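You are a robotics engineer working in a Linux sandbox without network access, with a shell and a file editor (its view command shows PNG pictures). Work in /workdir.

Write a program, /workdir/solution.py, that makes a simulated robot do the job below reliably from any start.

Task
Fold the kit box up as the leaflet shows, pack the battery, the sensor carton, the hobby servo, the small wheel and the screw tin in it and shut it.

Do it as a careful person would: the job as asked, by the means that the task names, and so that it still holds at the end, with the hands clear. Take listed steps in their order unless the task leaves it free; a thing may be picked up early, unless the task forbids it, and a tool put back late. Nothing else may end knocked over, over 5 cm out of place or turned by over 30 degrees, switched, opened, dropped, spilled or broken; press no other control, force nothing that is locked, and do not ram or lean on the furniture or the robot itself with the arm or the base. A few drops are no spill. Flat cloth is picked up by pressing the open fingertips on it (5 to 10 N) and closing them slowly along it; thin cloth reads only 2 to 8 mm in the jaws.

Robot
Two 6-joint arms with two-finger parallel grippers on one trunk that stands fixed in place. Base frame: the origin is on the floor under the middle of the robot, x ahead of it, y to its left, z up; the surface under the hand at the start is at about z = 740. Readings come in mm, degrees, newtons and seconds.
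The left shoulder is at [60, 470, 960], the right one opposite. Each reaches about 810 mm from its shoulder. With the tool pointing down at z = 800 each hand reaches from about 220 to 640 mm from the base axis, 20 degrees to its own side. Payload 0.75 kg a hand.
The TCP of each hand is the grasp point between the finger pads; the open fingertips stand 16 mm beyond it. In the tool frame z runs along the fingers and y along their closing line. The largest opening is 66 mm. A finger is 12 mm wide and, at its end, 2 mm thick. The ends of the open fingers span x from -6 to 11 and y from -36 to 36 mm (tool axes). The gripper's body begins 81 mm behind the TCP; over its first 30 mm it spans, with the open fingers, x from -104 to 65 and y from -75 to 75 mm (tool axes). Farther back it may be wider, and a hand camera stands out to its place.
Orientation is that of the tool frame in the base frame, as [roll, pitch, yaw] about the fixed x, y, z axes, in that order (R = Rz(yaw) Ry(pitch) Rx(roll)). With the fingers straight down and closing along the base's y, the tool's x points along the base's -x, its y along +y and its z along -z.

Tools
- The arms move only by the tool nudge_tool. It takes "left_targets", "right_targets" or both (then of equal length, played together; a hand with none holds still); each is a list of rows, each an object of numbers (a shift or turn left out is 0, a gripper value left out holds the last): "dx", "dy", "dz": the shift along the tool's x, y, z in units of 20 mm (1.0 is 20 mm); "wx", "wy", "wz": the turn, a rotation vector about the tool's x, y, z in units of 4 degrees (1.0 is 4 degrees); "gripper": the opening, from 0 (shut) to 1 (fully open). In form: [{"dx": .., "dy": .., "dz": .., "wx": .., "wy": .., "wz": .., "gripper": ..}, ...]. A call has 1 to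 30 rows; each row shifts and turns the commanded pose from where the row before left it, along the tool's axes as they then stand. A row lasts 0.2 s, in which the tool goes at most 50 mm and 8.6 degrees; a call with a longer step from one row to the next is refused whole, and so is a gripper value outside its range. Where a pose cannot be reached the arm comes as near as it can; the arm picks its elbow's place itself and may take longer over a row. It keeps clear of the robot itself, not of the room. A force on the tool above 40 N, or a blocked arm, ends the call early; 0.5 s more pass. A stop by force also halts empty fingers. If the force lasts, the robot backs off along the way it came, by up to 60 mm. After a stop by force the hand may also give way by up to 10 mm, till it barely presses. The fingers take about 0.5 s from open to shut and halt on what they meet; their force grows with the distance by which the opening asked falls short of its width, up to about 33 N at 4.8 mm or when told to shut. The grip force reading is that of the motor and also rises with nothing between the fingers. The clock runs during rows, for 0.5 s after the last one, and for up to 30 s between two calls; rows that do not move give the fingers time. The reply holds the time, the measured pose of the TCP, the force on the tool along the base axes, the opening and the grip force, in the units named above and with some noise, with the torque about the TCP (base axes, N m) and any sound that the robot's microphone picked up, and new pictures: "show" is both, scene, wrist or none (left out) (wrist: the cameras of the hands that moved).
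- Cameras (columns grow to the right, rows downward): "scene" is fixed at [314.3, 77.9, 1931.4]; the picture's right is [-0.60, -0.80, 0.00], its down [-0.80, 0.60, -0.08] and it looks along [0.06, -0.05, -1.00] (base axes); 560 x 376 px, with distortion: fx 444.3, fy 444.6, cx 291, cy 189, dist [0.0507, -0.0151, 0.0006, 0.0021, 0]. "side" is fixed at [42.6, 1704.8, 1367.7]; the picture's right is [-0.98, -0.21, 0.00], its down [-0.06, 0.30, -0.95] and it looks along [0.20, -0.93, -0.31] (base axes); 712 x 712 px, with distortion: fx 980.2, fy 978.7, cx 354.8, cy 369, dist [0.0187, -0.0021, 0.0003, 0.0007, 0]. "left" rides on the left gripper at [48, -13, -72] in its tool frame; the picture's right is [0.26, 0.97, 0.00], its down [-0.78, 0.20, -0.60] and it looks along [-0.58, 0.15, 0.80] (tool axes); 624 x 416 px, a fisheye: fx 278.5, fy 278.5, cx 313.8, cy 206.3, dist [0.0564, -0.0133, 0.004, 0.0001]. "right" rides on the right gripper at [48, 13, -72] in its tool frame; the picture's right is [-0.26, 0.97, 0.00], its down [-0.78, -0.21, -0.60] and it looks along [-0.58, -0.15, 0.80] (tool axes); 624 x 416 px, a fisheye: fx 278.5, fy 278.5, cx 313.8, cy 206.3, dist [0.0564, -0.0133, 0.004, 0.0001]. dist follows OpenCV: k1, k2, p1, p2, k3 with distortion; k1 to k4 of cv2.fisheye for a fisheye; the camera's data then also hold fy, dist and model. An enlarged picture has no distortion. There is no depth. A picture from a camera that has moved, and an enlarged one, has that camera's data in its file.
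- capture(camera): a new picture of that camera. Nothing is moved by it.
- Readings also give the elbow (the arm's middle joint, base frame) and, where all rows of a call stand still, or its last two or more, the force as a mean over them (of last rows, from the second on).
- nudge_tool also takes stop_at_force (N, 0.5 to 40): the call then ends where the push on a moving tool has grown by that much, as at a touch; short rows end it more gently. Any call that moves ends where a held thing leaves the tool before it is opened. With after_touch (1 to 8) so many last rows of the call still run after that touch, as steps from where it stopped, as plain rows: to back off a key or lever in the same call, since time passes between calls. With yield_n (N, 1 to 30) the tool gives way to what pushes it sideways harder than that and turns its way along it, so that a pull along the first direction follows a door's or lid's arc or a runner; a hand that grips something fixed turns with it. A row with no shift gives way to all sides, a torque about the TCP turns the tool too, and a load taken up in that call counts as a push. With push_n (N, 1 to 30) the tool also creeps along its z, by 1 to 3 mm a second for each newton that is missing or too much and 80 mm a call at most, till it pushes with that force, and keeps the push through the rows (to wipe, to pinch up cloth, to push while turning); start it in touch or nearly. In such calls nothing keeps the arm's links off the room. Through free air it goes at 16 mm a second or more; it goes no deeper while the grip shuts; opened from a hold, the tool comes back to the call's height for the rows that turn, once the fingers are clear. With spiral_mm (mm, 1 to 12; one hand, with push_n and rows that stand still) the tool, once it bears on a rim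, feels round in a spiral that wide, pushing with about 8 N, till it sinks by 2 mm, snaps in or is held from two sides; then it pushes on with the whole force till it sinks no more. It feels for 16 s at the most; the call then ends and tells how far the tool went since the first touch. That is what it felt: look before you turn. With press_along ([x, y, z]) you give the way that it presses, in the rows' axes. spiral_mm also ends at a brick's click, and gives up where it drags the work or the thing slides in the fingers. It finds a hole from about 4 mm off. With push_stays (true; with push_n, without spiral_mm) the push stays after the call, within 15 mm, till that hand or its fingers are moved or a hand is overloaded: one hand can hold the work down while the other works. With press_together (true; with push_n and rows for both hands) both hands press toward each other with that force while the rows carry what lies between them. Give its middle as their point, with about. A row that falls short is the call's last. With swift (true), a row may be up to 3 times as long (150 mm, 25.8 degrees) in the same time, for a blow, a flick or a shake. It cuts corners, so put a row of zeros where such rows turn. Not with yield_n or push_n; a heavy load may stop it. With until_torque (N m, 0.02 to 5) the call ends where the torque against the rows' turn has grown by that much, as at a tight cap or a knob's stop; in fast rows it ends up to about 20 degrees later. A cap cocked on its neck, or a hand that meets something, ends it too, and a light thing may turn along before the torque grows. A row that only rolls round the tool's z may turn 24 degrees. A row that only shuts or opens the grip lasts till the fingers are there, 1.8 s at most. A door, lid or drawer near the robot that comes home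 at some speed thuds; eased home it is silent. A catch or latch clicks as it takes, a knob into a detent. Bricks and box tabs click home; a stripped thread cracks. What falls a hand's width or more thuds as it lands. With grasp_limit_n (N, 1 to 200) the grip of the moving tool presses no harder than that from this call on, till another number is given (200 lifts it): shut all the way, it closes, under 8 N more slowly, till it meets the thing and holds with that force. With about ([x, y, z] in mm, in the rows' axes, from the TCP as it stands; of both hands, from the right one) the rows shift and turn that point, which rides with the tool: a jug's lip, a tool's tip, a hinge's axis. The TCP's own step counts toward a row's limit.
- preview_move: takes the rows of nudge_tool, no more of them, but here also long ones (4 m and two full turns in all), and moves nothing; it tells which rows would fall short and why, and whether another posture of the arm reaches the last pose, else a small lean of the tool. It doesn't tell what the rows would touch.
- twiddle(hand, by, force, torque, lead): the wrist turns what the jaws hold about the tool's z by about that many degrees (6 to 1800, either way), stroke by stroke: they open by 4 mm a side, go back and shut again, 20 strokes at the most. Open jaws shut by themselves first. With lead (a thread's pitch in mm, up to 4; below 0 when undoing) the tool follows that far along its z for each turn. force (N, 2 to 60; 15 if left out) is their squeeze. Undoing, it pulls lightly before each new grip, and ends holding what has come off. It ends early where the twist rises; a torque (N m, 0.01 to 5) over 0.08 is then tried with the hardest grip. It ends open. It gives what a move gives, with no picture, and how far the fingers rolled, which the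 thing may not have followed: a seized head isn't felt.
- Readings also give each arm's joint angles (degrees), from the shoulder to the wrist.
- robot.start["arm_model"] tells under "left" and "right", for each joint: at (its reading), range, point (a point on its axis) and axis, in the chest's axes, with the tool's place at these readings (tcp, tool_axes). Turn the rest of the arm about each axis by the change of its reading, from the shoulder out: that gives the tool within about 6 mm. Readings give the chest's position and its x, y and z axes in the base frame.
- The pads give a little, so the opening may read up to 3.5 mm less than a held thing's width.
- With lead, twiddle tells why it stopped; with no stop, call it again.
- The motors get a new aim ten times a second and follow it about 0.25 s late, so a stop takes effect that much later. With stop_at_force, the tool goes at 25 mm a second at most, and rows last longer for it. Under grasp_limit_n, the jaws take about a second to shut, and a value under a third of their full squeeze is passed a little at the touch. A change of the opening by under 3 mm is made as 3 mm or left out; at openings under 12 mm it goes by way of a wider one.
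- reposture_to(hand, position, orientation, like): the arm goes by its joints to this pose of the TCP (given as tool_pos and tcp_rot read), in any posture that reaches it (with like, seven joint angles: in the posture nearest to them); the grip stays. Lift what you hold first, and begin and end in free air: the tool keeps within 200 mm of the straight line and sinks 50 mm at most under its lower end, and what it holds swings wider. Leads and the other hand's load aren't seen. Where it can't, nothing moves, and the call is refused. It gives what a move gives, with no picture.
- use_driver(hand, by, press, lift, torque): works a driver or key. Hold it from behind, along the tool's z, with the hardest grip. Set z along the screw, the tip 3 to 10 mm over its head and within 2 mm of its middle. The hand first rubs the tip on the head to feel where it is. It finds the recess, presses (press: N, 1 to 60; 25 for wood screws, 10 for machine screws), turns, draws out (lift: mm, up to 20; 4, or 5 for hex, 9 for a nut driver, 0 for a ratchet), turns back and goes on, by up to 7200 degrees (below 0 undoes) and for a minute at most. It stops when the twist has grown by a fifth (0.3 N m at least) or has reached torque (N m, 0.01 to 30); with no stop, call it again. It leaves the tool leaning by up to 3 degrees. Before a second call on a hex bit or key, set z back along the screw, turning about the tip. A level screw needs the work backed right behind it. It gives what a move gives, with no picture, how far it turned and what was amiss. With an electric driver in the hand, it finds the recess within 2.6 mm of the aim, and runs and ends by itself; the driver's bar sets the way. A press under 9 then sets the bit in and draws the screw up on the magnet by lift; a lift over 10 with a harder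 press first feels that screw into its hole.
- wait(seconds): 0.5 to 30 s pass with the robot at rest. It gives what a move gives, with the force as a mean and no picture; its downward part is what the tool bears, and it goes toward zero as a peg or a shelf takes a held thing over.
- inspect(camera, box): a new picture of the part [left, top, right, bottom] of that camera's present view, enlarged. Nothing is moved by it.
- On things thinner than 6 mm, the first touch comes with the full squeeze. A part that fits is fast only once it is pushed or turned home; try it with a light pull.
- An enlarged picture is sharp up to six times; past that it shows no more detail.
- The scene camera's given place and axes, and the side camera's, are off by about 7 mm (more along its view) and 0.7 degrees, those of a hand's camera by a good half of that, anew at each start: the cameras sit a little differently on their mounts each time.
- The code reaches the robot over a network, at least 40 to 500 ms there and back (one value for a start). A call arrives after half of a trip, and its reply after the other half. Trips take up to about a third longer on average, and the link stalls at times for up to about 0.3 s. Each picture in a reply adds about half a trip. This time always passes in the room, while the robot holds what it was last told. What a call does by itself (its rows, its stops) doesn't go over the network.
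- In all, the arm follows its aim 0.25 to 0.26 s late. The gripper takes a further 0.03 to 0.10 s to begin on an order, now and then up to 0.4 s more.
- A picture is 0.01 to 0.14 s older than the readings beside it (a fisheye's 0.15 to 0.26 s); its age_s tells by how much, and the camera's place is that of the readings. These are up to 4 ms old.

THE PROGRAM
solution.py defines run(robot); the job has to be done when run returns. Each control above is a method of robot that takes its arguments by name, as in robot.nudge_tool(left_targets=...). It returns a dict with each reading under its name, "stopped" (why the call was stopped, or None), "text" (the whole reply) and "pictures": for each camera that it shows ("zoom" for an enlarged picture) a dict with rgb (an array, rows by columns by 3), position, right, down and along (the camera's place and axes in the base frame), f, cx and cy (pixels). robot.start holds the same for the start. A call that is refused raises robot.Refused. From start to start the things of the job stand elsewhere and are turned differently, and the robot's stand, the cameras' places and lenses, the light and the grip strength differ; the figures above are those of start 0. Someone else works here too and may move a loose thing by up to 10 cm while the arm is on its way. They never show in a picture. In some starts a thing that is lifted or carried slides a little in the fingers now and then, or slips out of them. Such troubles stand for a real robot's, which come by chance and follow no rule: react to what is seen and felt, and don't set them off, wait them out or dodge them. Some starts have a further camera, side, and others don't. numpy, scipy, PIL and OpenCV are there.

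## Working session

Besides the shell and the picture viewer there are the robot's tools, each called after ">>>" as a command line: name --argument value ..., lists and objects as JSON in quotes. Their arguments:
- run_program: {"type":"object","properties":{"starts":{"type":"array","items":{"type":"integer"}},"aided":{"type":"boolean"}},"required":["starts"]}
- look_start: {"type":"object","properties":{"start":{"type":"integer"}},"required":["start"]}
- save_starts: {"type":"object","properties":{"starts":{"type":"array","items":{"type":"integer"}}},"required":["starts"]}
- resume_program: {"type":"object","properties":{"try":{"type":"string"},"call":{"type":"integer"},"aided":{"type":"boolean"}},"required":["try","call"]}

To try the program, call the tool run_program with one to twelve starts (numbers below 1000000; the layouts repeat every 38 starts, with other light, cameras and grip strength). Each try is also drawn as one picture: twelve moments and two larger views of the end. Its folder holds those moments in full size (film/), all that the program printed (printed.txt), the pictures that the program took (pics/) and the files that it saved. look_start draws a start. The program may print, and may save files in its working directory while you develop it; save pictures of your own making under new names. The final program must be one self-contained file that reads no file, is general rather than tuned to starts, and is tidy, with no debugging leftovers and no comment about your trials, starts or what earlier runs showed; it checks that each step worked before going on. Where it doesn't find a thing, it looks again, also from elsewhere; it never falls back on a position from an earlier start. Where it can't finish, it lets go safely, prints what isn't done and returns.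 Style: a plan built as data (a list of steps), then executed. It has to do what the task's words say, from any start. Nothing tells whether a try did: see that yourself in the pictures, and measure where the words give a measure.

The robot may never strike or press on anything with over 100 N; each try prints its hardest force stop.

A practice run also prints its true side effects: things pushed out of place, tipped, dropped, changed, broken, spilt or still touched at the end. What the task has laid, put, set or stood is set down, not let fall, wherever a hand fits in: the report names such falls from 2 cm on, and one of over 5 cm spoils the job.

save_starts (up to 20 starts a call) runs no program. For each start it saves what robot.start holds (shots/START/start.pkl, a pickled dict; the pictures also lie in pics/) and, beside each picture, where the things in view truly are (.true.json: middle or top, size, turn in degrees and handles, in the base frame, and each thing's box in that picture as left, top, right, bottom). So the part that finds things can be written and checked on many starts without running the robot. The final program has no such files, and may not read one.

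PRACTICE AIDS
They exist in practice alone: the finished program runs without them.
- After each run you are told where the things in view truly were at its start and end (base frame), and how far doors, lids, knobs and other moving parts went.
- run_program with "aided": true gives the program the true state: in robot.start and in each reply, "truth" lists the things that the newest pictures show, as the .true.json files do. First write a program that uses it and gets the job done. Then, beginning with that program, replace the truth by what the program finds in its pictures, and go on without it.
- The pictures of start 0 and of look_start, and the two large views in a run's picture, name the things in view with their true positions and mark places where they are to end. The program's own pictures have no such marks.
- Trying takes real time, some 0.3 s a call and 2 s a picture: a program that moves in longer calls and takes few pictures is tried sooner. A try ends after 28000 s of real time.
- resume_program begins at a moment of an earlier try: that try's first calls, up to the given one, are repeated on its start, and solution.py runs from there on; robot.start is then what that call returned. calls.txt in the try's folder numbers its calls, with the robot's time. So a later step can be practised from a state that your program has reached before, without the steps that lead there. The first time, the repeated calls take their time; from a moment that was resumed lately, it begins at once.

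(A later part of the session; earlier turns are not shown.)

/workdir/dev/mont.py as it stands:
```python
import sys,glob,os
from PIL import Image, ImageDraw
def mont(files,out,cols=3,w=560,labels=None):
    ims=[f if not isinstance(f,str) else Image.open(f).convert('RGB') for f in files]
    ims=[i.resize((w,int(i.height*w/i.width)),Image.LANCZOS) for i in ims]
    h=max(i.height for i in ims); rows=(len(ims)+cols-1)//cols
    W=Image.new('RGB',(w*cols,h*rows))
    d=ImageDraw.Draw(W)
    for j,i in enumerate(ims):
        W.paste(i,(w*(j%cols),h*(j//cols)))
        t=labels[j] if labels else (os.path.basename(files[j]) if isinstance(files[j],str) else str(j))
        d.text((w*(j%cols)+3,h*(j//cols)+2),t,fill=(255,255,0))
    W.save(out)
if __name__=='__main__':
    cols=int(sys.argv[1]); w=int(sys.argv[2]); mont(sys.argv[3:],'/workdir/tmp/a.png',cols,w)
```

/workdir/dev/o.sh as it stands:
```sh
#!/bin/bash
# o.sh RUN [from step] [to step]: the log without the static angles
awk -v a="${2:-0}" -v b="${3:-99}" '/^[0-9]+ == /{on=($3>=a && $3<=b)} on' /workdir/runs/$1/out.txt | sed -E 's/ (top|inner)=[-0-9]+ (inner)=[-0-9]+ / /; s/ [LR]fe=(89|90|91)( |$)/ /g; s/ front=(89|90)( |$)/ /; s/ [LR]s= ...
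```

>>> run_program --starts '[25,27,1,2,32,29]' --aided true

```text
start 25: the program ran to its end; ended at 936 s after 283 calls; force stops 0; side effects: none; picture: runs/074_start25/film.png
truly, at the start (base frame, mm): kit box middle [354.0, 150.0, 741.0], turned -178.0 degrees; battery middle [370.0, 424.0, 749.0], turned -57.0 degrees; kit box inside top [354.0, 148.0, 743.0], turned -178.0 degrees; sensor carton middle [422.0, 522.0, 750.0], turned 12.0 degrees; hobby servo middle [481.0, 387.0, 750.0], turned 78.0 degrees; small wheel middle [281.0, -290.0, 750.0], turned -90.0 degrees; screw tin middle [373.0, -337.0, 750.0], turned -33.0 degrees; kit box inner wall middle [348.0, 332.0, 741.0], turned to -0.0 degrees (shut 90.0, open 0.0); kit box wall top middle [349.0, 303.0, 741.0], turned to -0.0 degrees (shut 90.0, open 0.0); kit box front wall middle [350.0, 273.0, 741.0], turned to -0.0 degrees (shut 90.0, open 0.0); kit box left front ear middle [468.0, 276.0, 741.0], turned to -0.0 degrees (shut 90.0, open 0.0); kit box right front ear middle [232.0, 269.0, 741.0], turned to -0.0 degrees (shut 90.0, open 0.0); kit box left side middle [472.0, 153.0, 741.0], turned to 0.0 degrees (shut 90.0, open 0.0); kit box right side middle [235.0, 146.0, 741.0], turned to 0.0 degrees (shut 90.0, open 0.0); kit box right back ear middle [239.0, 24.0, 741.0], turned to 0.0 degrees (shut 90.0, open 0.0); kit box back wall middle [357.0, 27.0, 741.0], turned to -0.0 degrees (shut 90.0, open 0.0)
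truly, at the end (base frame, mm): kit box middle [390.0, 32.0, 741.0], turned -173.0 degrees; battery middle [358.0, 21.0, 752.0], turned 8.0 degrees; kit box inside top [390.0, 30.0, 743.0], turned -173.0 degrees; sensor carton middle [419.0, 71.0, 753.0], turned -83.0 degrees; hobby servo middle [345.0, 68.0, 753.0], turned 7.0 degrees; small wheel middle [428.0, -17.0, 753.0], turned -40.0 degrees; screw tin middle [359.0, -35.0, 753.0], turned -10.0 degrees; kit box wall top middle [379.0, 125.0, 794.0], turned to 94.1 degrees (shut 90.0, open 0.0); kit box front wall middle [378.0, 128.0, 768.0], turned to 89.5 degrees (shut 90.0, open 0.0); kit box inner wall middle [379.0, 121.0, 768.0], turned to 85.1 degrees (shut 90.0, open 0.0); kit box lid flap middle [380.0, 117.0, 766.0], turned to 85.5 degrees (shut 90.0, open 0.0); kit box left front ear middle [440.0, 132.0, 767.0], turned to 89.6 degrees (shut 90.0, open 0.0); kit box right front ear middle [318.0, 118.0, 768.0], turned to 89.6 degrees (shut 90.0, open 0.0); kit box back wall middle [401.0, -65.0, 768.0], turned to 87.8 degrees (shut 90.0, open 0.0); kit box right back ear middle [339.0, -68.0, 768.0], turned to 90.0 degrees (shut 90.0, open 0.0); kit box left back ear middle [462.0, -54.0, 767.0], turned to 89.5 degrees (shut 90.0, open 0.0)
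truly, parts that move: kit box inner wall turns from 90 (shut) to 0 (open) degrees: -0 at the start, -0 to 100.3 on the way, 85.1 at the end; kit box wall top turns from 90 (shut) to 0 (open) degrees: -0 at the start, -0.1 to 94.6 on the way, 94.1 at the end; kit box front wall turns from 90 (shut) to 0 (open) degrees: -0 at the start, -0.2 to 90.5 on the way, 89.5 at the end; kit box left front ear turns from 90 (shut) to 0 (open) degrees: -0 at the start, -77.4 to 150.8 on the way, 89.6 at the end; kit box right front ear turns from 90 (shut) to 0 (open) degrees: -0 at the start, -70.8 to 154.5 on the way, 89.6 at the end; kit box left side turns from 90 (shut) to 0 (open) degrees: 0 at the start, 0 to 160.6 on the way, 91.3 at the end; kit box right side turns from 90 (shut) to 0 (open) degrees: 0 at the start, 0 to 158.6 on the way, 90.9 at the end; kit box right back ear turns from 90 (shut) to 0 (open) degrees: 0 at the start, -70.8 to 158.6 on the way, 90 at the end
Trouble trying to shut the lid: a panel cannot be made out

start 27: the program ran to its end; ended at 951 s after 261 calls; force stops 0; side effects: none; picture: runs/074_start27/film.png
truly, at the start (base frame, mm): kit box middle [493.0, 69.0, 741.0], turned 161.0 degrees; battery middle [441.0, 408.0, 749.0], turned -61.0 degrees; kit box inside top [492.0, 68.0, 743.0], turned 161.0 degrees; sensor carton middle [642.0, 329.0, 750.0], turned 12.0 degrees; hobby servo middle [390.0, 314.0, 750.0], turned 63.0 degrees; small wheel middle [506.0, -363.0, 750.0], turned -92.0 degrees; screw tin middle [607.0, -431.0, 750.0], turned 15.0 degrees; kit box lid middle [414.0, -159.0, 741.0], turned to 0.0 degrees (shut 90.0, open 0.0); kit box right lid wing middle [311.0, -127.0, 741.0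], turned to 0.0 degrees (shut 90.0, open 0.0); kit box lid flap middle [377.0, -266.0, 741.0], turned to 0.0 degrees (shut 90.0, open 0.0); kit box back wall middle [453.0, -47.0, 741.0], turned to -0.0 degrees (shut 90.0, open 0.0); kit box left lid wing middle [515.0, -197.0, 741.0], turned to 0.0 degrees (shut 90.0, open 0.0); kit box right back ear middle [341.0, -8.0, 741.0], turned to 0.0 degrees (shut 90.0, open 0.0); kit box right front ear middle [421.0, 224.0, 741.0], turned to -0.0 degrees (shut 90.0, open 0.0); kit box right side middle [381.0, 108.0, 741.0], turned to 0.0 degrees (shut 90.0, open 0.0); kit box left back ear middle [565.0, -85.0, 741.0], turned to 0.0 degrees (shut 90.0, open 0.0)
truly, at the end (base frame, mm): kit box middle [400.0, 27.0, 741.0], turned -176.0 degrees; battery middle [367.0, 22.0, 752.0], turned 4.0 degrees; kit box inside top [400.0, 25.0, 743.0], turned -176.0 degrees; sensor carton middle [428.0, 66.0, 753.0], turned -86.0 degrees; hobby servo middle [354.0, 72.0, 753.0], turned 4.0 degrees; small wheel middle [435.0, -21.0, 753.0], turned 18.0 degrees; screw tin middle [367.0, -35.0, 753.0], turned 104.0 degrees; kit box wall top middle [394.0, 120.0, 794.0], turned to 94.1 degrees (shut 90.0, open 0.0); kit box front wall middle [394.0, 124.0, 768.0], turned to 89.5 degrees (shut 90.0, open 0.0); kit box inner wall middle [395.0, 117.0, 768.0], turned to 85.1 degrees (shut 90.0, open 0.0); kit box left front ear middle [456.0, 124.0, 768.0], turned to 89.6 degrees (shut 90.0, open 0.0); kit box lid flap middle [395.0, 112.0, 766.0], turned to 85.5 degrees (shut 90.0, open 0.0); kit box back wall middle [406.0, -70.0, 768.0], turned to 87.8 degrees (shut 90.0, open 0.0); kit box right front ear middle [332.0, 116.0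, 768.0], turned to 89.6 degrees (shut 90.0, open 0.0); kit box right back ear middle [344.0, -70.0, 768.0], turned to 89.6 degrees (shut 90.0, open 0.0); kit box left back ear middle [468.0, -62.0, 768.0], turned to 89.5 degrees (shut 90.0, open 0.0)
truly, parts that move: kit box lid turns from 90 (shut) to 0 (open) degrees: 0 at the start, -2.5 to 94.3 on the way, 94.3 at the end; kit box right lid wing turns from 90 (shut) to 0 (open) degrees: 0 at the start, 0 to 165.3 on the way, 96.7 at the end; kit box lid flap turns from 90 (shut) to 0 (open) degrees: 0 at the start, 0 to 114.9 on the way, 85.5 at the end; kit box back wall turns from 90 (shut) to 0 (open) degrees: -0 at the start, -0.2 to 90.5 on the way, 87.8 at the end; kit box left lid wing turns from 90 (shut) to 0 (open) degrees: 0 at the start, 0 to 172 on the way, 101.3 at the end; kit box right back ear turns from 90 (shut) to 0 (open) degrees: 0 at the start, -69.8 to 158.5 on the way, 89.6 at the end; kit box right front ear turns from 90 (shut) to 0 (open) degrees: -0 at the start, -69.9 to 153.6 on the way, 89.6 at the end; kit box right side turns from 90 (shut) to 0 (open) degrees: 0 at the start, 0 to 158.3 on the way, 90.2 at the end

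start 1: the program ran to its end; ended at 1149 s after 339 calls; force stops 1, the hardest at 45 N; side effects: none; picture: runs/074_start1/film.png
truly, at the start (base frame, mm): kit box middle [373.0, 34.0, 741.0], turned 168.0 degrees; battery middle [309.0, 475.0, 749.0], turned -81.0 degrees; kit box inside top [372.0, 32.0, 743.0], turned 168.0 degrees; sensor carton middle [578.0, 318.0, 750.0], turned 172.0 degrees; hobby servo middle [338.0, 389.0, 750.0], turned -110.0 degrees; small wheel middle [364.0, -425.0, 750.0], turned -38.0 degrees; screw tin middle [546.0, -292.0, 750.0], turned 117.0 degrees; kit box right front ear middle [283.0, 178.0, 741.0], turned to -0.0 degrees (shut 90.0, open 0.0); kit box right back ear middle [232.0, -62.0, 741.0], turned to 0.0 degrees (shut 90.0, open 0.0); kit box back wall middle [347.0, -87.0, 741.0], turned to -0.0 degrees (shut 90.0, open 0.0); kit box front wall middle [398.0, 154.0, 741.0], turned to -0.0 degrees (shut 90.0, open 0.0); kit box wall top middle [404.0, 184.0, 741.0], turned to -0.0 degrees (shut 90.0, open 0.0); kit box inner wall middle [411.0, 212.0, 741.0], turned to -0.0 degrees (shut 90.0, open 0.0); kit box right side middle [257.0, 58.0, 741.0], turned to 0.0 degrees (shut 90.0, open 0.0); kit box right lid wing middle [216.0, -183.0, 741.0], turned to 0.0 degrees (shut 90.0, open 0.0); kit box lid middle [323.0, -202.0, 741.0], turned to 0.0 degrees (shut 90.0, open 0.0)
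truly, at the end (base frame, mm): kit box middle [413.0, 45.0, 741.0], turned -179.0 degrees; battery middle [380.0, 42.0, 752.0], turned 0.0 degrees; kit box inside top [413.0, 44.0, 743.0], turned -179.0 degrees; sensor carton middle [445.0, 89.0, 753.0], turned 91.0 degrees; hobby servo middle [372.0, 94.0, 753.0], turned -179.0 degrees; small wheel middle [443.0, -6.0, 753.0], turned 43.0 degrees; screw tin middle [374.0, -12.0, 753.0], turned -165.0 degrees; kit box wall top middle [411.0, 139.0, 794.0], turned to 93.8 degrees (shut 90.0, open 0.0); kit box front wall middle [411.0, 142.0, 768.0], turned to 89.5 degrees (shut 90.0, open 0.0); kit box right front ear middle [349.0, 138.0, 768.0], turned to 89.6 degrees (shut 90.0, open 0.0); kit box inner wall middle [411.0, 135.0, 768.0], turned to 85.4 degrees (shut 90.0, open 0.0); kit box lid flap middle [411.0, 131.0, 769.0], turned to 86.4 degrees (shut 90.0, open 0.0); kit box back wall middle [414.0, -52.0, 768.0], turned to 87.7 degrees (shut 90.0, open 0.0); kit box left front ear middle [473.0, 140.0, 767.0], turned to 89.6 degrees (shut 90.0, open 0.0); kit box right back ear middle [352.0, -49.0, 768.0], turned to 90.0 degrees (shut 90.0, open 0.0); kit box left back ear middle [476.0, -47.0, 767.0], turned to 89.5 degrees (shut 90.0, open 0.0)
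truly, parts that move: kit box right front ear turns from 90 (shut) to 0 (open) degrees: -0 at the start, -72.4 to 152.8 on the way, 89.6 at the end; kit box right back ear turns from 90 (shut) to 0 (open) degrees: 0 at the start, -72.4 to 158.2 on the way, 90 at the end; kit box back wall turns from 90 (shut) to 0 (open) degrees: -0 at the start, -0.2 to 90.6 on the way, 87.7 at the end; kit box front wall turns from 90 (shut) to 0 (open) degrees: -0 at the start, -0.2 to 90.5 on the way, 89.5 at the end; kit box wall top turns from 90 (shut) to 0 (open) degrees: -0 at the start, -0.1 to 96.1 on the way, 93.8 at the end; kit box inner wall turns from 90 (shut) to 0 (open) degrees: -0 at the start, -0 to 100 on the way, 85.4 at the end; kit box right side turns from 90 (shut) to 0 (open) degrees: 0 at the start, 0 to 159.1 on the way, 90.6 at the end; kit box right lid wing turns from 90 (shut) to 0 (open) degrees: 0 at the start, 0 to 164.2 on the way, 96 at the end
Trouble trying to shut the lid: a panel cannot be made out
Trouble trying to shut the lid: stopped in row 8 (right hand): the force on the tool passed its limit at 45 N (the readings are from after the stop); the commanded pose is now the measured one

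start 2: the program ran to its end; ended at 299 s after 104 calls; force stops 0; side effects: none; picture: runs/074_start2/film.png
truly, at the start (base frame, mm): kit box middle [428.0, 11.0, 741.0], turned -176.0 degrees; battery middle [359.0, 315.0, 749.0], turned -76.0 degrees; kit box inside top [428.0, 9.0, 743.0], turned -176.0 degrees; sensor carton middle [464.0, 290.0, 750.0], turned -102.0 degrees; hobby servo middle [284.0, 198.0, 750.0], turned -166.0 degrees; small wheel middle [283.0, -407.0, 750.0], turned 140.0 degrees; screw tin middle [374.0, -395.0, 750.0], turned 94.0 degrees; kit box inner wall middle [415.0, 193.0, 741.0], turned to -0.0 degrees (shut 90.0, open 0.0); kit box wall top middle [417.0, 163.0, 741.0], turned to -0.0 degrees (shut 90.0, open 0.0); kit box front wall middle [419.0, 134.0, 741.0], turned to -0.0 degrees (shut 90.0, open 0.0); kit box back wall middle [436.0, -112.0, 741.0], turned to -0.0 degrees (shut 90.0, open 0.0); kit box right back ear middle [318.0, -120.0, 741.0], turned to 0.0 degrees (shut 90.0, open 0.0); kit box left front ear middle [537.0, 141.0, 741.0], turned to -0.0 degrees (shut 90.0, open 0.0); kit box right lid wing middle [337.0, -241.0, 741.0], turned to 0.0 degrees (shut 90.0, open 0.0); kit box lid middle [444.0, -230.0, 741.0], turned to 0.0 degrees (shut 90.0, open 0.0); kit box right front ear middle [302.0, 125.0, 741.0], turned to -0.0 degrees (shut 90.0, open 0.0)
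truly, at the end (base frame, mm): kit box middle [405.0, 52.0, 741.0], turned -177.0 degrees; battery middle [352.0, 392.0, 749.0], turned -76.0 degrees; kit box inside top [405.0, 50.0, 743.0], turned -177.0 degrees; sensor carton middle [462.0, 375.0, 750.0], turned -102.0 degrees; hobby servo middle [311.0, 482.0, 750.0], turned -167.0 degrees; small wheel middle [283.0, -407.0, 750.0], turned 140.0 degrees; screw tin middle [374.0, -395.0, 750.0], turned 94.0 degrees; kit box right front ear middle [291.0, 162.0, 769.0], turned to -39.4 degrees (shut 90.0, open 0.0); kit box wall top middle [398.0, 205.0, 742.0], turned to -0.1 degrees (shut 90.0, open 0.0); kit box inner wall middle [396.0, 234.0, 742.0], turned to 0.1 degrees (shut 90.0, open 0.0); kit box front wall middle [399.0, 175.0, 742.0], turned to 0.1 degrees (shut 90.0, open 0.0); kit box left front ear middle [508.0, 172.0, 770.0], turned to -41.4 degrees (shut 90.0, open 0.0); kit box right side middle [315.0, 48.0, 768.0], turned to 93.8 degrees (shut 90.0, open 0.0); kit box left side middle [494.0, 56.0, 768.0], turned to 94.9 degrees (shut 90.0, open 0.0); kit box right back ear middle [302.0, -69.0, 769.0], turned to -39.3 degrees (shut 90.0, open 0.0); kit box back wall middle [411.0, -71.0, 742.0], turned to 0.1 degrees (shut 90.0, open 0.0)
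truly, parts that move: kit box inner wall turns from 90 (shut) to 0 (open) degrees: -0 at the start, -0 to 0.1 on the way, 0.1 at the end; kit box wall top turns from 90 (shut) to 0 (open) degrees: -0 at the start, -0.1 to -0 on the way, -0.1 at the end; kit box front wall turns from 90 (shut) to 0 (open) degrees: -0 at the start, -0 to 0.2 on the way, 0.1 at the end; kit box back wall turns from 90 (shut) to 0 (open) degrees: -0 at the start, -0 to 0.2 on the way, 0.1 at the end; kit box right back ear turns from 90 (shut) to 0 (open) degrees: 0 at the start, -72 to 0.1 on the way, -39.3 at the end; kit box left front ear turns from 90 (shut) to 0 (open) degrees: -0 at the start, -75 to -0 on the way, -41.4 at the end; kit box right lid wing turns from 90 (shut) to 0 (open) degrees: 0 at the start, 0 to 0.2 on the way, 0.1 at the end; kit box lid turns from 90 (shut) to 0 (open) degrees: 0 at the start, -0.3 to 0 on the way, -0.2 at the end
Trouble trying to fold in the near front ear: a panel cannot be made out
Trouble trying to fold in the near front ear: a panel cannot be made out
Trouble trying to fold in the near front ear: a panel cannot be made out
Trouble trying to fold in the near front ear: a panel cannot be made out

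start 32: the program ran to its end; ended at 1135 s after 301 calls; force stops 0; side effects: none; picture: runs/074_start32/film.png
truly, at the start (base frame, mm): kit box middle [373.0, 77.0, 741.0], turned 150.0 degrees; battery middle [381.0, 442.0, 749.0], turned -167.0 degrees; kit box inside top [372.0, 75.0, 743.0], turned 150.0 degrees; sensor carton middle [504.0, 413.0, 750.0], turned -152.0 degrees; hobby servo middle [245.0, 517.0, 750.0], turned 53.0 degrees; small wheel middle [346.0, -332.0, 750.0], turned 93.0 degrees; screw tin middle [429.0, -372.0, 750.0], turned 171.0 degrees; kit box back wall middle [310.0, -30.0, 741.0], turned to -0.0 degrees (shut 90.0, open 0.0); kit box right back ear middle [209.0, 31.0, 741.0], turned to 0.0 degrees (shut 90.0, open 0.0); kit box lid middle [251.0, -131.0, 741.0], turned to 0.0 degrees (shut 90.0, open 0.0); kit box left back ear middle [412.0, -89.0, 741.0], turned to 0.0 degrees (shut 90.0, open 0.0); kit box right side middle [271.0, 137.0, 741.0], turned to 0.0 degrees (shut 90.0, open 0.0); kit box right lid wing middle [156.0, -80.0, 741.0], turned to 0.0 degrees (shut 90.0, open 0.0); kit box right front ear middle [333.0, 242.0, 741.0], turned to -0.0 degrees (shut 90.0, open 0.0); kit box left lid wing middle [342.0, -189.0, 741.0], turned to 0.0 degrees (shut 90.0, open 0.0); kit box left side middle [475.0, 17.0, 741.0], turned to -0.0 degrees (shut 90.0, open 0.0)
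truly, at the end (base frame, mm): kit box middle [379.0, 20.0, 741.0], turned -180.0 degrees; battery middle [348.0, 16.0, 752.0], turned -180.0 degrees; kit box inside top [379.0, 18.0, 743.0], turned -180.0 degrees; sensor carton middle [416.0, 60.0, 753.0], turned -90.0 degrees; hobby servo middle [343.0, 72.0, 753.0], turned 1.0 degrees; small wheel middle [413.0, -33.0, 753.0], turned 170.0 degrees; screw tin middle [344.0, -42.0, 753.0], turned 157.0 degrees; kit box wall top middle [378.0, 113.0, 794.0], turned to 94.6 degrees (shut 90.0, open 0.0); kit box front wall middle [378.0, 117.0, 768.0], turned to 89.5 degrees (shut 90.0, open 0.0); kit box inner wall middle [378.0, 109.0, 768.0], turned to 84.6 degrees (shut 90.0, open 0.0); kit box left front ear middle [440.0, 113.0, 768.0], turned to 89.6 degrees (shut 90.0, open 0.0); kit box lid flap middle [379.0, 105.0, 766.0], turned to 85.5 degrees (shut 90.0, open 0.0); kit box back wall middle [379.0, -78.0, 768.0], turned to 87.8 degrees (shut 90.0, open 0.0); kit box right front ear middle [317.0, 113.0, 767.0], turned to 89.6 degrees (shut 90.0, open 0.0); kit box right back ear middle [317.0, -74.0, 767.0], turned to 90.0 degrees (shut 90.0, open 0.0); kit box left back ear middle [441.0, -73.0, 768.0], turned to 89.7 degrees (shut 90.0, open 0.0)
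truly, parts that move: kit box back wall turns from 90 (shut) to 0 (open) degrees: -0 at the start, -0.4 to 90.5 on the way, 87.8 at the end; kit box right back ear turns from 90 (shut) to 0 (open) degrees: 0 at the start, -73.1 to 155.7 on the way, 90 at the end; kit box lid turns from 90 (shut) to 0 (open) degrees: 0 at the start, -2.7 to 94.3 on the way, 94.3 at the end; kit box left back ear turns from 90 (shut) to 0 (open) degrees: 0 at the start, -73.1 to 155.3 on the way, 89.7 at the end; kit box right side turns from 90 (shut) to 0 (open) degrees: 0 at the start, 0 to 159.3 on the way, 91.1 at the end; kit box right lid wing turns from 90 (shut) to 0 (open) degrees: 0 at the start, 0 to 164 on the way, 96.1 at the end; kit box right front ear turns from 90 (shut) to 0 (open) degrees: -0 at the start, -73.1 to 151.6 on the way, 89.6 at the end; kit box left lid wing turns from 90 (shut) to 0 (open) degrees: 0 at the start, 0 to 169.7 on the way, 99.4 at the end

start 29: the program ran to its end; ended at 942 s after 276 calls; force stops 0; side effects: none; picture: runs/074_start29/film.png
truly, at the start (base frame, mm): kit box middle [427.0, 59.0, 741.0], turned -175.0 degrees; battery middle [477.0, 355.0, 749.0], turned 21.0 degrees; kit box inside top [428.0, 57.0, 743.0], turned -175.0 degrees; sensor carton middle [601.0, 319.0, 750.0], turned 172.0 degrees; hobby servo middle [730.0, 236.0, 750.0], turned -24.0 degrees; small wheel middle [432.0, -441.0, 750.0], turned 69.0 degrees; screw tin middle [313.0, -299.0, 750.0], turned -54.0 degrees; kit box right lid wing middle [342.0, -195.0, 741.0], turned to 0.0 degrees (shut 90.0, open 0.0); kit box lid middle [450.0, -182.0, 741.0], turned to 0.0 degrees (shut 90.0, open 0.0); kit box right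 back ear middle [321.0, -74.0, 741.0], turned to 0.0 degrees (shut 90.0, open 0.0); kit box back wall middle [439.0, -64.0, 741.0], turned to -0.0 degrees (shut 90.0, open 0.0); kit box inner wall middle [411.0, 240.0, 741.0], turned to -0.0 degrees (shut 90.0, open 0.0); kit box wall top middle [413.0, 211.0, 741.0], turned to -0.0 degrees (shut 90.0, open 0.0); kit box front wall middle [416.0, 181.0, 741.0], turned to -0.0 degrees (shut 90.0, open 0.0); kit box lid flap middle [460.0, -295.0, 741.0], turned to 0.0 degrees (shut 90.0, open 0.0); kit box left lid wing middle [557.0, -175.0, 741.0], turned to 0.0 degrees (shut 90.0, open 0.0)
truly, at the end (base frame, mm): kit box middle [402.0, 21.0, 741.0], turned 180.0 degrees; battery middle [372.0, 19.0, 752.0], turned 0.0 degrees; kit box inside top [402.0, 19.0, 743.0], turned 180.0 degrees; sensor carton middle [438.0, 67.0, 753.0], turned 89.0 degrees; hobby servo middle [368.0, 72.0, 753.0], turned -179.0 degrees; small wheel middle [436.0, -31.0, 753.0], turned 153.0 degrees; screw tin middle [368.0, -40.0, 753.0], turned -9.0 degrees; kit box wall top middle [402.0, 115.0, 795.0], turned to 84.3 degrees (shut 90.0, open 0.0); kit box front wall middle [402.0, 118.0, 768.0], turned to 89.5 degrees (shut 90.0, open 0.0); kit box inner wall middle [402.0, 111.0, 769.0], turned to 94.9 degrees (shut 90.0, open 0.0); kit box left front ear middle [464.0, 114.0, 768.0], turned to 89.6 degrees (shut 90.0, open 0.0); kit box back wall middle [401.0, -77.0, 768.0], turned to 87.8 degrees (shut 90.0, open 0.0); kit box lid flap middle [402.0, 106.0, 766.0], turned to 85.6 degrees (shut 90.0, open 0.0); kit box right front ear middle [341.0, 115.0, 767.0], turned to 89.6 degrees (shut 90.0, open 0.0); kit box right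 back ear middle [340.0, -72.0, 767.0], turned to 89.7 degrees (shut 90.0, open 0.0); kit box left back ear middle [463.0, -73.0, 768.0], turned to 89.8 degrees (shut 90.0, open 0.0)
truly, parts that move: kit box right lid wing turns from 90 (shut) to 0 (open) degrees: 0 at the start, 0 to 161.6 on the way, 94.4 at the end; kit box lid turns from 90 (shut) to 0 (open) degrees: 0 at the start, -2 to 94.2 on the way, 94.2 at the end; kit box right back ear turns from 90 (shut) to 0 (open) degrees: 0 at the start, -71.7 to 153.4 on the way, 89.7 at the end; kit box back wall turns from 90 (shut) to 0 (open) degrees: -0 at the start, -0.2 to 90.5 on the way, 87.8 at the end; kit box inner wall turns from 90 (shut) to 0 (open) degrees: -0 at the start, -0 to 100 on the way, 94.9 at the end; kit box wall top turns from 90 (shut) to 0 (open) degrees: -0 at the start, -0.1 to 95.9 on the way, 84.3 at the end; kit box front wall turns from 90 (shut) to 0 (open) degrees: -0 at the start, -0.1 to 90.5 on the way, 89.5 at the end; kit box lid flap turns from 90 (shut) to 0 (open) degrees: 0 at the start, 0 to 116.2 on the way, 85.6 at the end
```

```bash
cd /workdir; python3 dev/sum.py 074; dev/o.sh 074_start2 3 5 | cut -c1-220
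```

```text
074_start1 2@19: . . 1 13 23 95 3@46: . . 2 14 21 94 4@75: -43 88 5@81: . . -41 91 6@96: . . 7@101: 2/-5 1/10 45/14 8@114: 45/14 cc . 9@122: -40 90 10@130: . . -40 94 11@140: . . 0 15 23 97 12@164: . . 1 17 miss[-11  8 -1] miss[-11 15 -6] 55 102 13@189: . . 2 16 68 14@208: . . 16@224: rake 20@264: 2/-2 11/-5 73(67!) 70(62!) <<285 a panel cannot be made out>> SHARE0.53 51(46!)/30 75(69!) 71(63!) miss[12 17 4] <<308 stopped in row 8 (right hand): the force on the tool passed its limit at 45 N>> SHARE0.52 47/39 SHARE0.52 75(68!) 72(65!) miss[8 15 6] 91 DONE t=1149
074_start2 2@33: . . 0 4 18 95 3@62: 2 14 22 95 4@82: -42 <<84 a panel cannot be made out>> -42 <<91 a panel cannot be made out>> -43 <<97 a panel cannot be made out>> -43 <<103 a panel cannot be made out>> <<104 GAVE UP fold in the near front ear>>
074_start25 2@26: . . 1 17 95 3@48: 2 15 21 94 4@68: -41 91 5@75: -44 90 6@82: . . 7@87: 2/-4 1/11 45/15 8@100: 45/15 cc . 9@108: -43 90 10@116: -39 94 11@121: . . 1 15 24 98 12@145: 1 16 miss[-12  9  2] miss[-14 14  0] miss[-14 22 -3] 55 102 13@165: . . 2 17 69 14@184: . . . 20@240: 2/-2 6/5 59 <<258 a panel cannot be made out>> 42/29 70 90 DONE t=936
074_start27 2@19: . . . 1 16 92 3@45: 2 14 20 94 4@65: -41 94 5@71: -36 89 6@76: . . 7@81: 1/-2 1/10 43/17 8@94: 44/16 cc . 9@102: -34 88 10@110: -37 93 11@115: . . -0 15 23 99 12@139: 0 17 miss[-8 15 -8] 46 103 13@158: . . 3 16 67 14@177: . . 16@193: rake 20@234: 3/-2 12/-5 69 88(94!) DONE t=951
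074_start29 2@19: . . 1 15 24 94 3@45: 2 16 24 95 4@65: -40 91 5@71: -42 87 6@78: . . 7@83: 0/-1 0/11 39(45!)/23 8@96: 41/19 cc . 9@104: . . -41 92 10@116: -39 90 11@121: . . 1 16 95 12@140: -0 15 25 miss[-14 11  1] miss[-12 21 -5] 55 102 13@165: . . 2 14 28(23!) 69 14@190: . . 17@215: rake 20@248: 1/-1 2/11 66 miss[6 11 4] 88(94!) DONE t=942
074_start32 2@19: . . 1 17 94 3@42: . . 2 15 23 95 4@71: -42 92 5@77: . . -40 91 6@92: . . 7@97: 1/-2 0/12 45/16 8@110: 45/15 cc . 9@118: -39 90 10@126: . . -41 92 11@136: . . 1 16 25 97 12@160: . . 1 15 24 miss[-14  6  3] miss[-17 11  1] miss[-16 18 -3] miss[-18 18  2] miss[-20 18  6] 57 101 13@193: . . 2 15 24 64 14@217: . . 17@242: rake 20@273: 0/-0 9/-3 66 miss[7 14 4] 90 DONE t=1134
62 == 3 fold up the near side t=190
63,64 look l [403.6 48. 182.5] err [0.6 -2. -0.5] share 0.89/2 s65 Rs=2(0) | Ls=95 Lbe=-41
65 miss [-1.3 2. -1.4] l [120 -71 105] F[-3 2 -1] w66 | r [-33 49 3] F[6 5 25] w0
66 miss [0.9 -2.2 0.7] l [117 -52 3] F[1 -1 30] w66 | r [-34 49 3] F[2 3 23] w0
68 miss [1.5 1.5 0.5] l [118 -49 47] F[-3 3 -1] w66 | r [-34 49 3] F[6 6 26] w0
69,70 look l [404.4 48.2 182.5] err [0.4 -1.8 -0.5] share 0.93/2 s67 Rs=14(14) | Rs=14 Ls=95 Lbe=-41
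71 miss [1.2 -2.1 -0. ] l [117 -52 3] F[-1 2 26] w66 | r [-33 49 3] F[3 2 23] w0
73 miss [0.7 0.4 1.3] l [117 -50 47] F[-2 3 -1] w66 | r [-33 49 3] F[4 5 27] w0
74,75 look l [405.1 48.6 182.6] err [1.1 -2.4 -0.4] share 0.89/2 s62 Rs=22(23) | Rs=23 Ls=95 Lbe=-41
77 miss [4.6 -2. -0.5] l [31 -52 24] F[8 -7 20] w66 | r [-33 49 3] F[0 3 25] w0
78 miss [4.1 -2.4 -0.4] l [28 -53 20] F[9 -5 21] w66 | r [-33 49 3] F[3 5 26] w0
81,82 look l [406.3 49.4 182.4] err [1.3 -1.6 -0.6] share 0.94/2 s127 Rs=95(94) Rfe=-43(-39) Rbe=-39(-39) | Rs=94 Rfe=-39 Rbe=-39 Ls=95 Lbe=-41
82 == 4 fold in the near front ear t=248
83,84 look l [407.6 50.2 182.4] err [2.6 -1.8 -0.6] share 0.85/4 s13 Rfe=-42(-39) Rs=94(94) | Rs=94 Rfe=-39 Rbe=-39 Ls=95 Lfe=-41 Lbe=-41
84 TROUBLE a panel cannot be made out ['fold_ear', 'gauge', 'look', 'look']
84 at l [35 -153 181] F[-3 1 0] w66 | r [-32 49 3] F[4 5 26] w0
85 peek trouble Rs=94 Rfe=-39 Rbe=-39 Ls=95 Lfe=-41 Lbe=-41
89 found again [406.3 49.4 182.4]
90,91 look l [407.3 50.3 182.4] err [2.3 -1.7 -0.6] share 0.92/4 s12 Rfe=-42(-39) Rs=94(94) | Rs=94 Rfe=-39 Rbe=-39 Ls=95 Lfe=-41
91 TROUBLE a panel cannot be made out ['fold_ear', 'gauge', 'look', 'look']
91 at l [34 -151 180] F[-1 1 -1] w66 | r [268 269 289] F[0 -1 1] w0
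92 peek trouble Rs=94 Rfe=-39 Rbe=-39 Ls=95 Lfe=-41
95 found again [406.3 49.4 182.4]
96,97 look l [407.3 50.3 182.4] err [2.3 -1.7 -0.6] share 0.92/4 s13 Rfe=-43(-39) Rs=94(94) | Rs=94 Rfe=-39 Rbe=-39 Ls=95 Lfe=-41
97 TROUBLE a panel cannot be made out ['fold_ear', 'gauge', 'look', 'look']
97 at l [35 -152 180] F[-3 2 0] w66 | r [267 267 292] F[-1 0 0] w0
98 peek trouble Rs=94 Rfe=-39 Rbe=-39 Ls=95 Lfe=-41
101 found again [406.3 49.4 182.4]
102,103 look l [407.7 50. 182.4] err [2.7 -2. -0.6] share 0.91/4 s13 Rfe=-43(-39) Rs=94(94) | Rs=94 Rfe=-39 Rbe=-39 Ls=95 Lfe=-41
103 TROUBLE a panel cannot be made out ['fold_ear', 'gauge', 'look', 'look']
103 at l [35 -151 179] F[-3 1 -1] w66 | r [268 268 288] F[0 1 0] w0
104 peek trouble Rs=94 Rfe=-39 Rbe=-39 Ls=95 Lfe=-41
104 GAVE UP fold in the near front ear
```

```bash
cd /workdir; dev/o.sh 074_start25 20 | cut -c1-250; dev/o.sh 074_start1 20 | cut -c1-250
```

```text
240 == 20 shut the lid t=766
241,242 look r [400.4 6.3 179. ] err [1.4 -2.7 -0. ] share 0.83/2 s220 back=2(?) lid=-2(-0) | flap=66 Rbe=92 Rw=97 Lw=101
244 miss [3.9 2.7 -3. ] l [4 -83 55] F[0 -2 28] w0 | r [1 380 190] F[0 1 0] w66
245 miss [2. -1.8 0.3] l [4 -83 55] F[0 0 26] w0 | r [2 331 24] F[-2 -3 3] w2
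249,250 look r [401.6 8.2 178.8] err [2.6 -0.8 -0.2] share 0.73/2 s208 back=6(?) lid=5(?) | flap=66 Rbe=92 Lbe=88
253 miss [1.4 4.4 3.4] l [5 -81 53] F[0 -4 25] w0 | r [1 83 72] F[8 16 13] w65
255 miss [2.4 -0.2 2. ] l [1 -132 82] F[-3 1 -2] w0 | r [2 71 63] F[1 3 2] w63
256,257,258 look l [396.4 25.1 186.1] err [4.4 -0.9 0.1] share 0.55/36 s-19 lid=59(58) | back=90 lid=58 flap=67 Rbe=93 Rw=97 Lbe=91 Lw=101
258 TROUBLE a panel cannot be made out ['shut', 'lower_lid', 'gauge_gap', 'gauge', 'look', 'look']
258 at l [97 -145 159] F[-2 2 -1] w66 | r [6 66 65] F[1 2 3] w63
259 peek trouble back=90 lid=59 flap=67 Rbe=93 Rw=97 Lbe=91 Lw=101
263 found again [391.1 26.7 184.8]
264,265 look r [392.9 26. 185.9] err [0.9 -1. -0.1] share 0.70/2 s218 back=42(42) lid=29(29) | top=94 back=42 lid=29 flap=66 Rbe=93 Rw=97 Lbe=90 Lw=101
266 miss [1.8 -1.2 1.2] l [2 -87 59] F[3 -6 34] w0 | r [9 379 189] F[0 0 0] w66
268 miss [4.5 -4.2 -0.2] l [2 -87 59] F[-2 0 25] w0 | r [4 74 69] F[2 2 3] w66
270 miss [3.6 -3. -0.3] l [0 -135 83] F[-2 2 -2] w0 | r [4 69 61] F[3 4 4] w63
271,272,273 look l [397.6 27.3 185.7] err [4.6 -1.7 -0.3] share 0.58/36 s35 lid=70(69) | top=94 back=90 lid=69 flap=66 Rbe=93 Rw=97 Lbe=90 Lw=101
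275 miss [3. 6.4 4.6] l [3 -80 63] F[-2 -9 2] w0 | r [3 73 59] F[2 6 3] w63
277 miss [3. -2.7 -3.1] l [3 -61 52] F[0 0 2] w0 | r [8 66 43] F[0 2 1] w63
280,281 look l [394.1 31.6 186.5] err [4.1 -0.4 -0.5] share 0.63/18 s157 lid=90(94) | back=88 lid=94 flap=86 Rbe=90 Rw=96 Lbe=90
282 peek trouble back=88 flap=86 Rbe=90 Lbe=90
283 DONE t=936
264 == 20 shut the lid t=873
265,266 look r [397.4 24.6 178.4] err [-5.6 -2.4 -0.6] share 0.81/2 s233 back=2(?) lid=-2(-0) | flap=65 Rbe=92 Rw=97 Lw=102
268 miss [1.4 -2.3 2.4] l [1 -88 60] F[0 0 26] w0 | r [4 383 189] F[1 0 0] w66
269 miss [5.3 -1. -1. ] l [1 -88 60] F[0 0 28] w0 | r [5 331 22] F[0 -1 1] w2
273,274 look r [398.3 24. 178.5] err [-4.7 -3. -0.5] share 0.82/2 s224 back=11(?) lid=-5(?) | flap=65 Rbe=92 Lbe=89
277 miss [1.9 1.1 -1. ] l [2 -90 59] F[-4 1 24] w0 | r [2 80 68] F[1 4 2] w66
279 miss [2.2 1.4 -0.9] l [1 -138 86] F[-2 0 -2] w0 | r [2 73 60] F[2 5 2] w63
280,281 look l [400.8 26. 179.2] err [-3.2 -3. -0.8] share 0.65/18 s24 lid=73(67) | top=94 back=90 lid=67 flap=65 Rbe=92 Rw=97 Lbe=90 Lw=101
282 miss [4.6 1.2 -3.1] l [62 -151 111] F[2 -1 1] w66 | r [8 75 63] F[-1 0 -2] w63
283,284,285 look l [401. 26.3 179.2] err [-2. -2.7 -0.8] share 0.60/20 s14 lid=70(62) | top=94 back=90 lid=62 flap=65 Rbe=92 Rw=97 Lbe=90 Lw=101
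285 TROUBLE a panel cannot be made out ['shut', 'lower_lid', 'gauge_gap', 'gauge', 'look', 'look']
285 at l [96 -153 160] F[-2 2 -2] w66 | r [8 74 65] F[0 1 -1] w63
286 peek trouble back=90 lid=61 flap=65 Rbe=92 Rw=97 Lbe=90 Lw=101
290 found again [400.8 26. 179.2]
291,292,293 look r [397.6 27.9 178.9] err [-5.4 -1.1 -0.1] share 0.53/36 s73 back=51(46) lid=30(36) | top=94 back=46 lid=36 flap=65 Rbe=92 Rw=97 Lbe=90 Lw=101
294 miss [1.8 -1.1 1.7] l [2 -87 60] F[0 -1 27] w0 | r [32 383 237] F[-1 1 1] w66
296 miss [5.1 -4.3 -0.8] l [2 -87 60] F[-2 0 25] w0 | r [5 74 68] F[3 2 2] w66
298 miss [4.2 -2.7 -1. ] l [1 -135 84] F[-3 1 -2] w0 | r [4 69 60] F[3 3 3] w63
299,300 look l [401.2 26.8 179.2] err [-1.8 -3.2 -0.8] share 0.63/18 s17 lid=75(69) | top=94 back=90 lid=69 flap=65 Rbe=92 Rw=96 Lbe=90 Lw=101
301 miss [3.6 -1.9 -3.5] l [61 -152 111] F[1 -2 0] w66 | r [8 69 65] F[-1 -1 -1] w63
302,303,304 look l [400.7 27.6 179.2] err [-3.3 -2.4 -0.8] share 0.56/20 s28 lid=71(63) | top=94 back=90 lid=63 flap=65 Rbe=92 Rw=96 Lbe=90 Lw=101
306 miss [11.9 17. 3.7] l [12 -69 62] F[0 -4 3] w0 | r [4 71 71] F[0 0 0] w63
308 TROUBLE stopped in row 8 (right hand): the force on the tool passed its limit at 45 N (the readings are from after the stop); the commanded pose is now the measured one ['shut', 'move', 'move', 'move', 'play']
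308 at l [-11 -80 90] F[-1 -1 1] w0 | r [-8 64 72] F[1 3 5] w63
309 peek trouble back=85 lid=67 flap=108 Rbe=89 Lbe=90
314 found again [400.7 27.6 179.2]
315,316,317 look r [407.2 39.4 179.1] err [-4.8 1.4 -0.9] share 0.52/36 s38 back=47(48) lid=39(41) | top=94 back=48 lid=41 flap=70 Rbe=89 Rw=96 Lbe=90 Lw=101
318 miss [1.2 -1.8 1.8] l [1 -88 60] F[3 -3 30] w0 | r [42 392 238] F[1 0 0] w66
320 miss [4.6 -5. 0.6] l [1 -88 60] F[-2 0 25] w0 | r [5 74 69] F[1 3 2] w66
322 miss [1.8 -3.6 0.3] l [0 -134 84] F[-2 1 -2] w0 | r [2 68 61] F[1 2 4] w63
323,324,325 look l [411.5 39.6 179.6] err [-2.5 -3.4 -0.4] share 0.52/36 s22 lid=75(68) | top=94 back=90 lid=68 flap=70 Rbe=93 Rw=96 Lbe=90 Lw=101
326 miss [3.6 -2.3 -4.1] l [99 -151 161] F[-2 1 -1] w66 | r [9 70 64] F[-3 -2 -1] w63
327,328 look l [411.6 39.7 179.7] err [-2.4 -3.3 -0.3] share 0.63/18 s21 lid=72(65) | top=94 back=90 lid=65 flap=70 Rbe=93 Rw=96 Lbe=90 Lw=101
330 miss [8.3 15. 5.5] l [8 -71 64] F[0 -5 4] w0 | r [7 74 66] F[0 3 0] w64
332 miss [3.3 -1.6 -3.2] l [3 -60 52] F[0 -1 2] w0 | r [11 65 43] F[0 2 1] w63
335,336,337 look l [410.2 42.9 180.2] err [-2.8 -2.1 -0.8] share 0.60/36 s92 lid=91(93) | back=88 lid=93 flap=86 Rbe=90 Rw=96 Lbe=90
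338 peek trouble back=88 flap=86 Rbe=90 Lbe=90
339 DONE t=1149
```

```bash
cd /workdir; python3 dev/mont.py 2 936 runs/074_start1/o280.jpg runs/074_start1/o281.jpg runs/074_start25/o271.jpg runs/074_start25/o272.jpg; grep -n "look" runs/074_start1/out.txt | grep flap= | head -8 | cut -c1-200;  grep -h "lid=.*(" runs/074_start{27,29,32}/out.txt | cut -c1-200
```

```text
123:195,196  look r [393.4 140.2 176. ] err [-3.6 -1.8 -1. ] share 0.81/2 s76 flap=2(0) | front=90 top=83 inner=96 Rs=91 Rfe=90 Rbe=92 Rw=97 Ls=91 Lfe=90
127:201,202  look r [393.3 140.3 175.9] err [-2.7 -1.7 -1.1] share 0.90/2 s58 flap=16(16) | flap=16 Rs=91 Rbe=92 Rw=97 Ls=91 Lbe=90 Lw=102
129:207,208  look r [393.1 139.5 176. ] err [-2.9 -2.5 -1. ] share 0.75/2 s50 flap=68(66) | flap=66 Rs=91 Rbe=92 Rw=97 Ls=91 Lbe=90 Lw=102
176:265,266  look r [397.4  24.6 178.4] err [-5.6 -2.4 -0.6] share 0.81/2 s233 back=2(?) lid=-2(-0) | front=90 top=83 inner=96 flap=65 Rs=90 Rfe=90 Rbe=92 Rw=97 Ls=91 Lfe=90 Lw=102
179:273,274  look r [398.3  24.  178.5] err [-4.7 -3.  -0.5] share 0.82/2 s224 back=11(?) lid=-5(?) | front=90 top=94 inner=85 flap=65 Rs=90 Rfe=90 Rbe=92 Ls=91 Lfe=90 Lbe=89
182:280,281  look l [400.8  26.  179.2] err [-3.2 -3.  -0.8] share 0.65/18 s24 lid=73(67) | top=94 back=90 lid=67 flap=65 Rs=90 Rfe=90 Rbe=92 Rw=97 Lbe=90 Lw=101
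184:283,284,285  look l [401.   26.3 179.2] err [-2.  -2.7 -0.8] share 0.60/20 s14 lid=70(62) | top=94 back=90 lid=62 flap=65 Rs=90 Rfe=90 Rbe=92 Rw=97 Ls=91 Lbe=90 Lw=101
189:291,292,293  look r [397.6  27.9 178.9] err [-5.4 -1.1 -0.1] share 0.53/36 s73 back=51(46) lid=30(36) | top=94 back=46 lid=36 flap=65 Rs=90 Rfe=90 Rbe=92 Rw=97 Lbe=90 Lw=101
235,236  look r [405.8  20.5 179.1] err [-2.2 -5.5 -0.9] share 0.87/2 s246 back=3(?) lid=-2(-0) | front=90 top=81 inner=98 flap=66 Rs=90 Rfe=90 Rbe=92 Rw=98 Ls=90 Lfe=90 Lw=102
243,244  look r [406.7  21.9 179.5] err [-1.3 -4.1 -0.5] share 0.85/2 s252 back=12(?) lid=-5(?) | front=90 top=94 inner=85 flap=66 Rs=90 Rfe=90 Rbe=92 Ls=90 Lfe=90 Lbe=88
250,251  look l [406.   27.2 179.8] err [-1.  -3.8 -1.2] share 0.63/18 s39 lid=69(68) | top=94 back=90 lid=68 flap=66 Rfe=90 Rbe=92 Rw=98 Ls=90 Lbe=91 Lw=102
258,259  look l [400.1  24.1 183.1] err [ 0.1 -2.9 -0.9] share 0.73/18 s146 lid=88(94) | front=90 top=94 inner=85 back=88 lid=94 flap=86 Rs=90 Rfe=90 Rbe=90 Rw=97 Lfe=90 Lbe=90
249,250  look r [407.5  23.2 178.7] err [4.5 0.2 0.7] share 0.82/2 s134 back=1(?) lid=-1(-0) | front=90 top=82 inner=97 flap=66 Rfe=90 Rbe=89 Rw=95 Ls=90 Lfe=90 Lw=101
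257,258  look r [409.1  24.4 178.9] err [ 5.1  1.4 -0.1] share 0.73/2 s234 back=2(?) lid=11(?) | front=90 top=84 inner=96 flap=65 Rs=91 Rfe=90 Rbe=89 Ls=90 Lfe=90 Lbe=90
264,265,266  look l [409.8  25.  179.5] err [4.8 0.  0.5] share 0.62/36 s32 lid=66(64) | top=84 back=90 lid=64 flap=66 Rs=91 Rfe=90 Rbe=90 Rw=95 Ls=90 Lbe=90 Lw=101
273,274  look l [407.3  21.9 180.1] err [5.3 0.9 0.1] share 0.72/2 s162 lid=88(94) | front=90 top=84 inner=95 back=88 lid=94 flap=86 Rs=91 Rfe=90 Rbe=90 Rw=94 Lfe=90 Lbe=90
274,275  look r [377.   19.5 178.2] err [-6.  -3.5  0.2] share 0.83/2 s212 back=0(?) lid=-0(-0) | front=90 top=81 inner=98 flap=63 Rs=91 Rfe=90 Rbe=91 Rw=97 Ls=91 Lfe=90 Lw=100
282,283  look r [378.   20.6 178.2] err [-5.  -3.4  0.2] share 0.81/2 s230 back=9(?) lid=-3(?) | front=90 top=95 inner=84 flap=64 Rs=91 Rfe=90 Rbe=91 Ls=91 Lfe=90 Lbe=90
289,290,291  look l [378.   24.8 178.8] err [-5.  -2.2 -0.2] share 0.56/36 s18 lid=66(64) | top=95 back=90 lid=64 flap=63 Rs=91 Rfe=90 Rbe=90 Rw=97 Ls=91 Lbe=90 Lw=100
298,299  look l [373.9  18.3 180.2] err [-5.1 -1.7  0.2] share 0.63/18 s142 lid=90(94) | front=90 top=95 inner=85 back=88 lid=94 flap=86 Rs=91 Rfe=90 Rbe=90 Rw=96 Lfe=90 Lbe=90
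```

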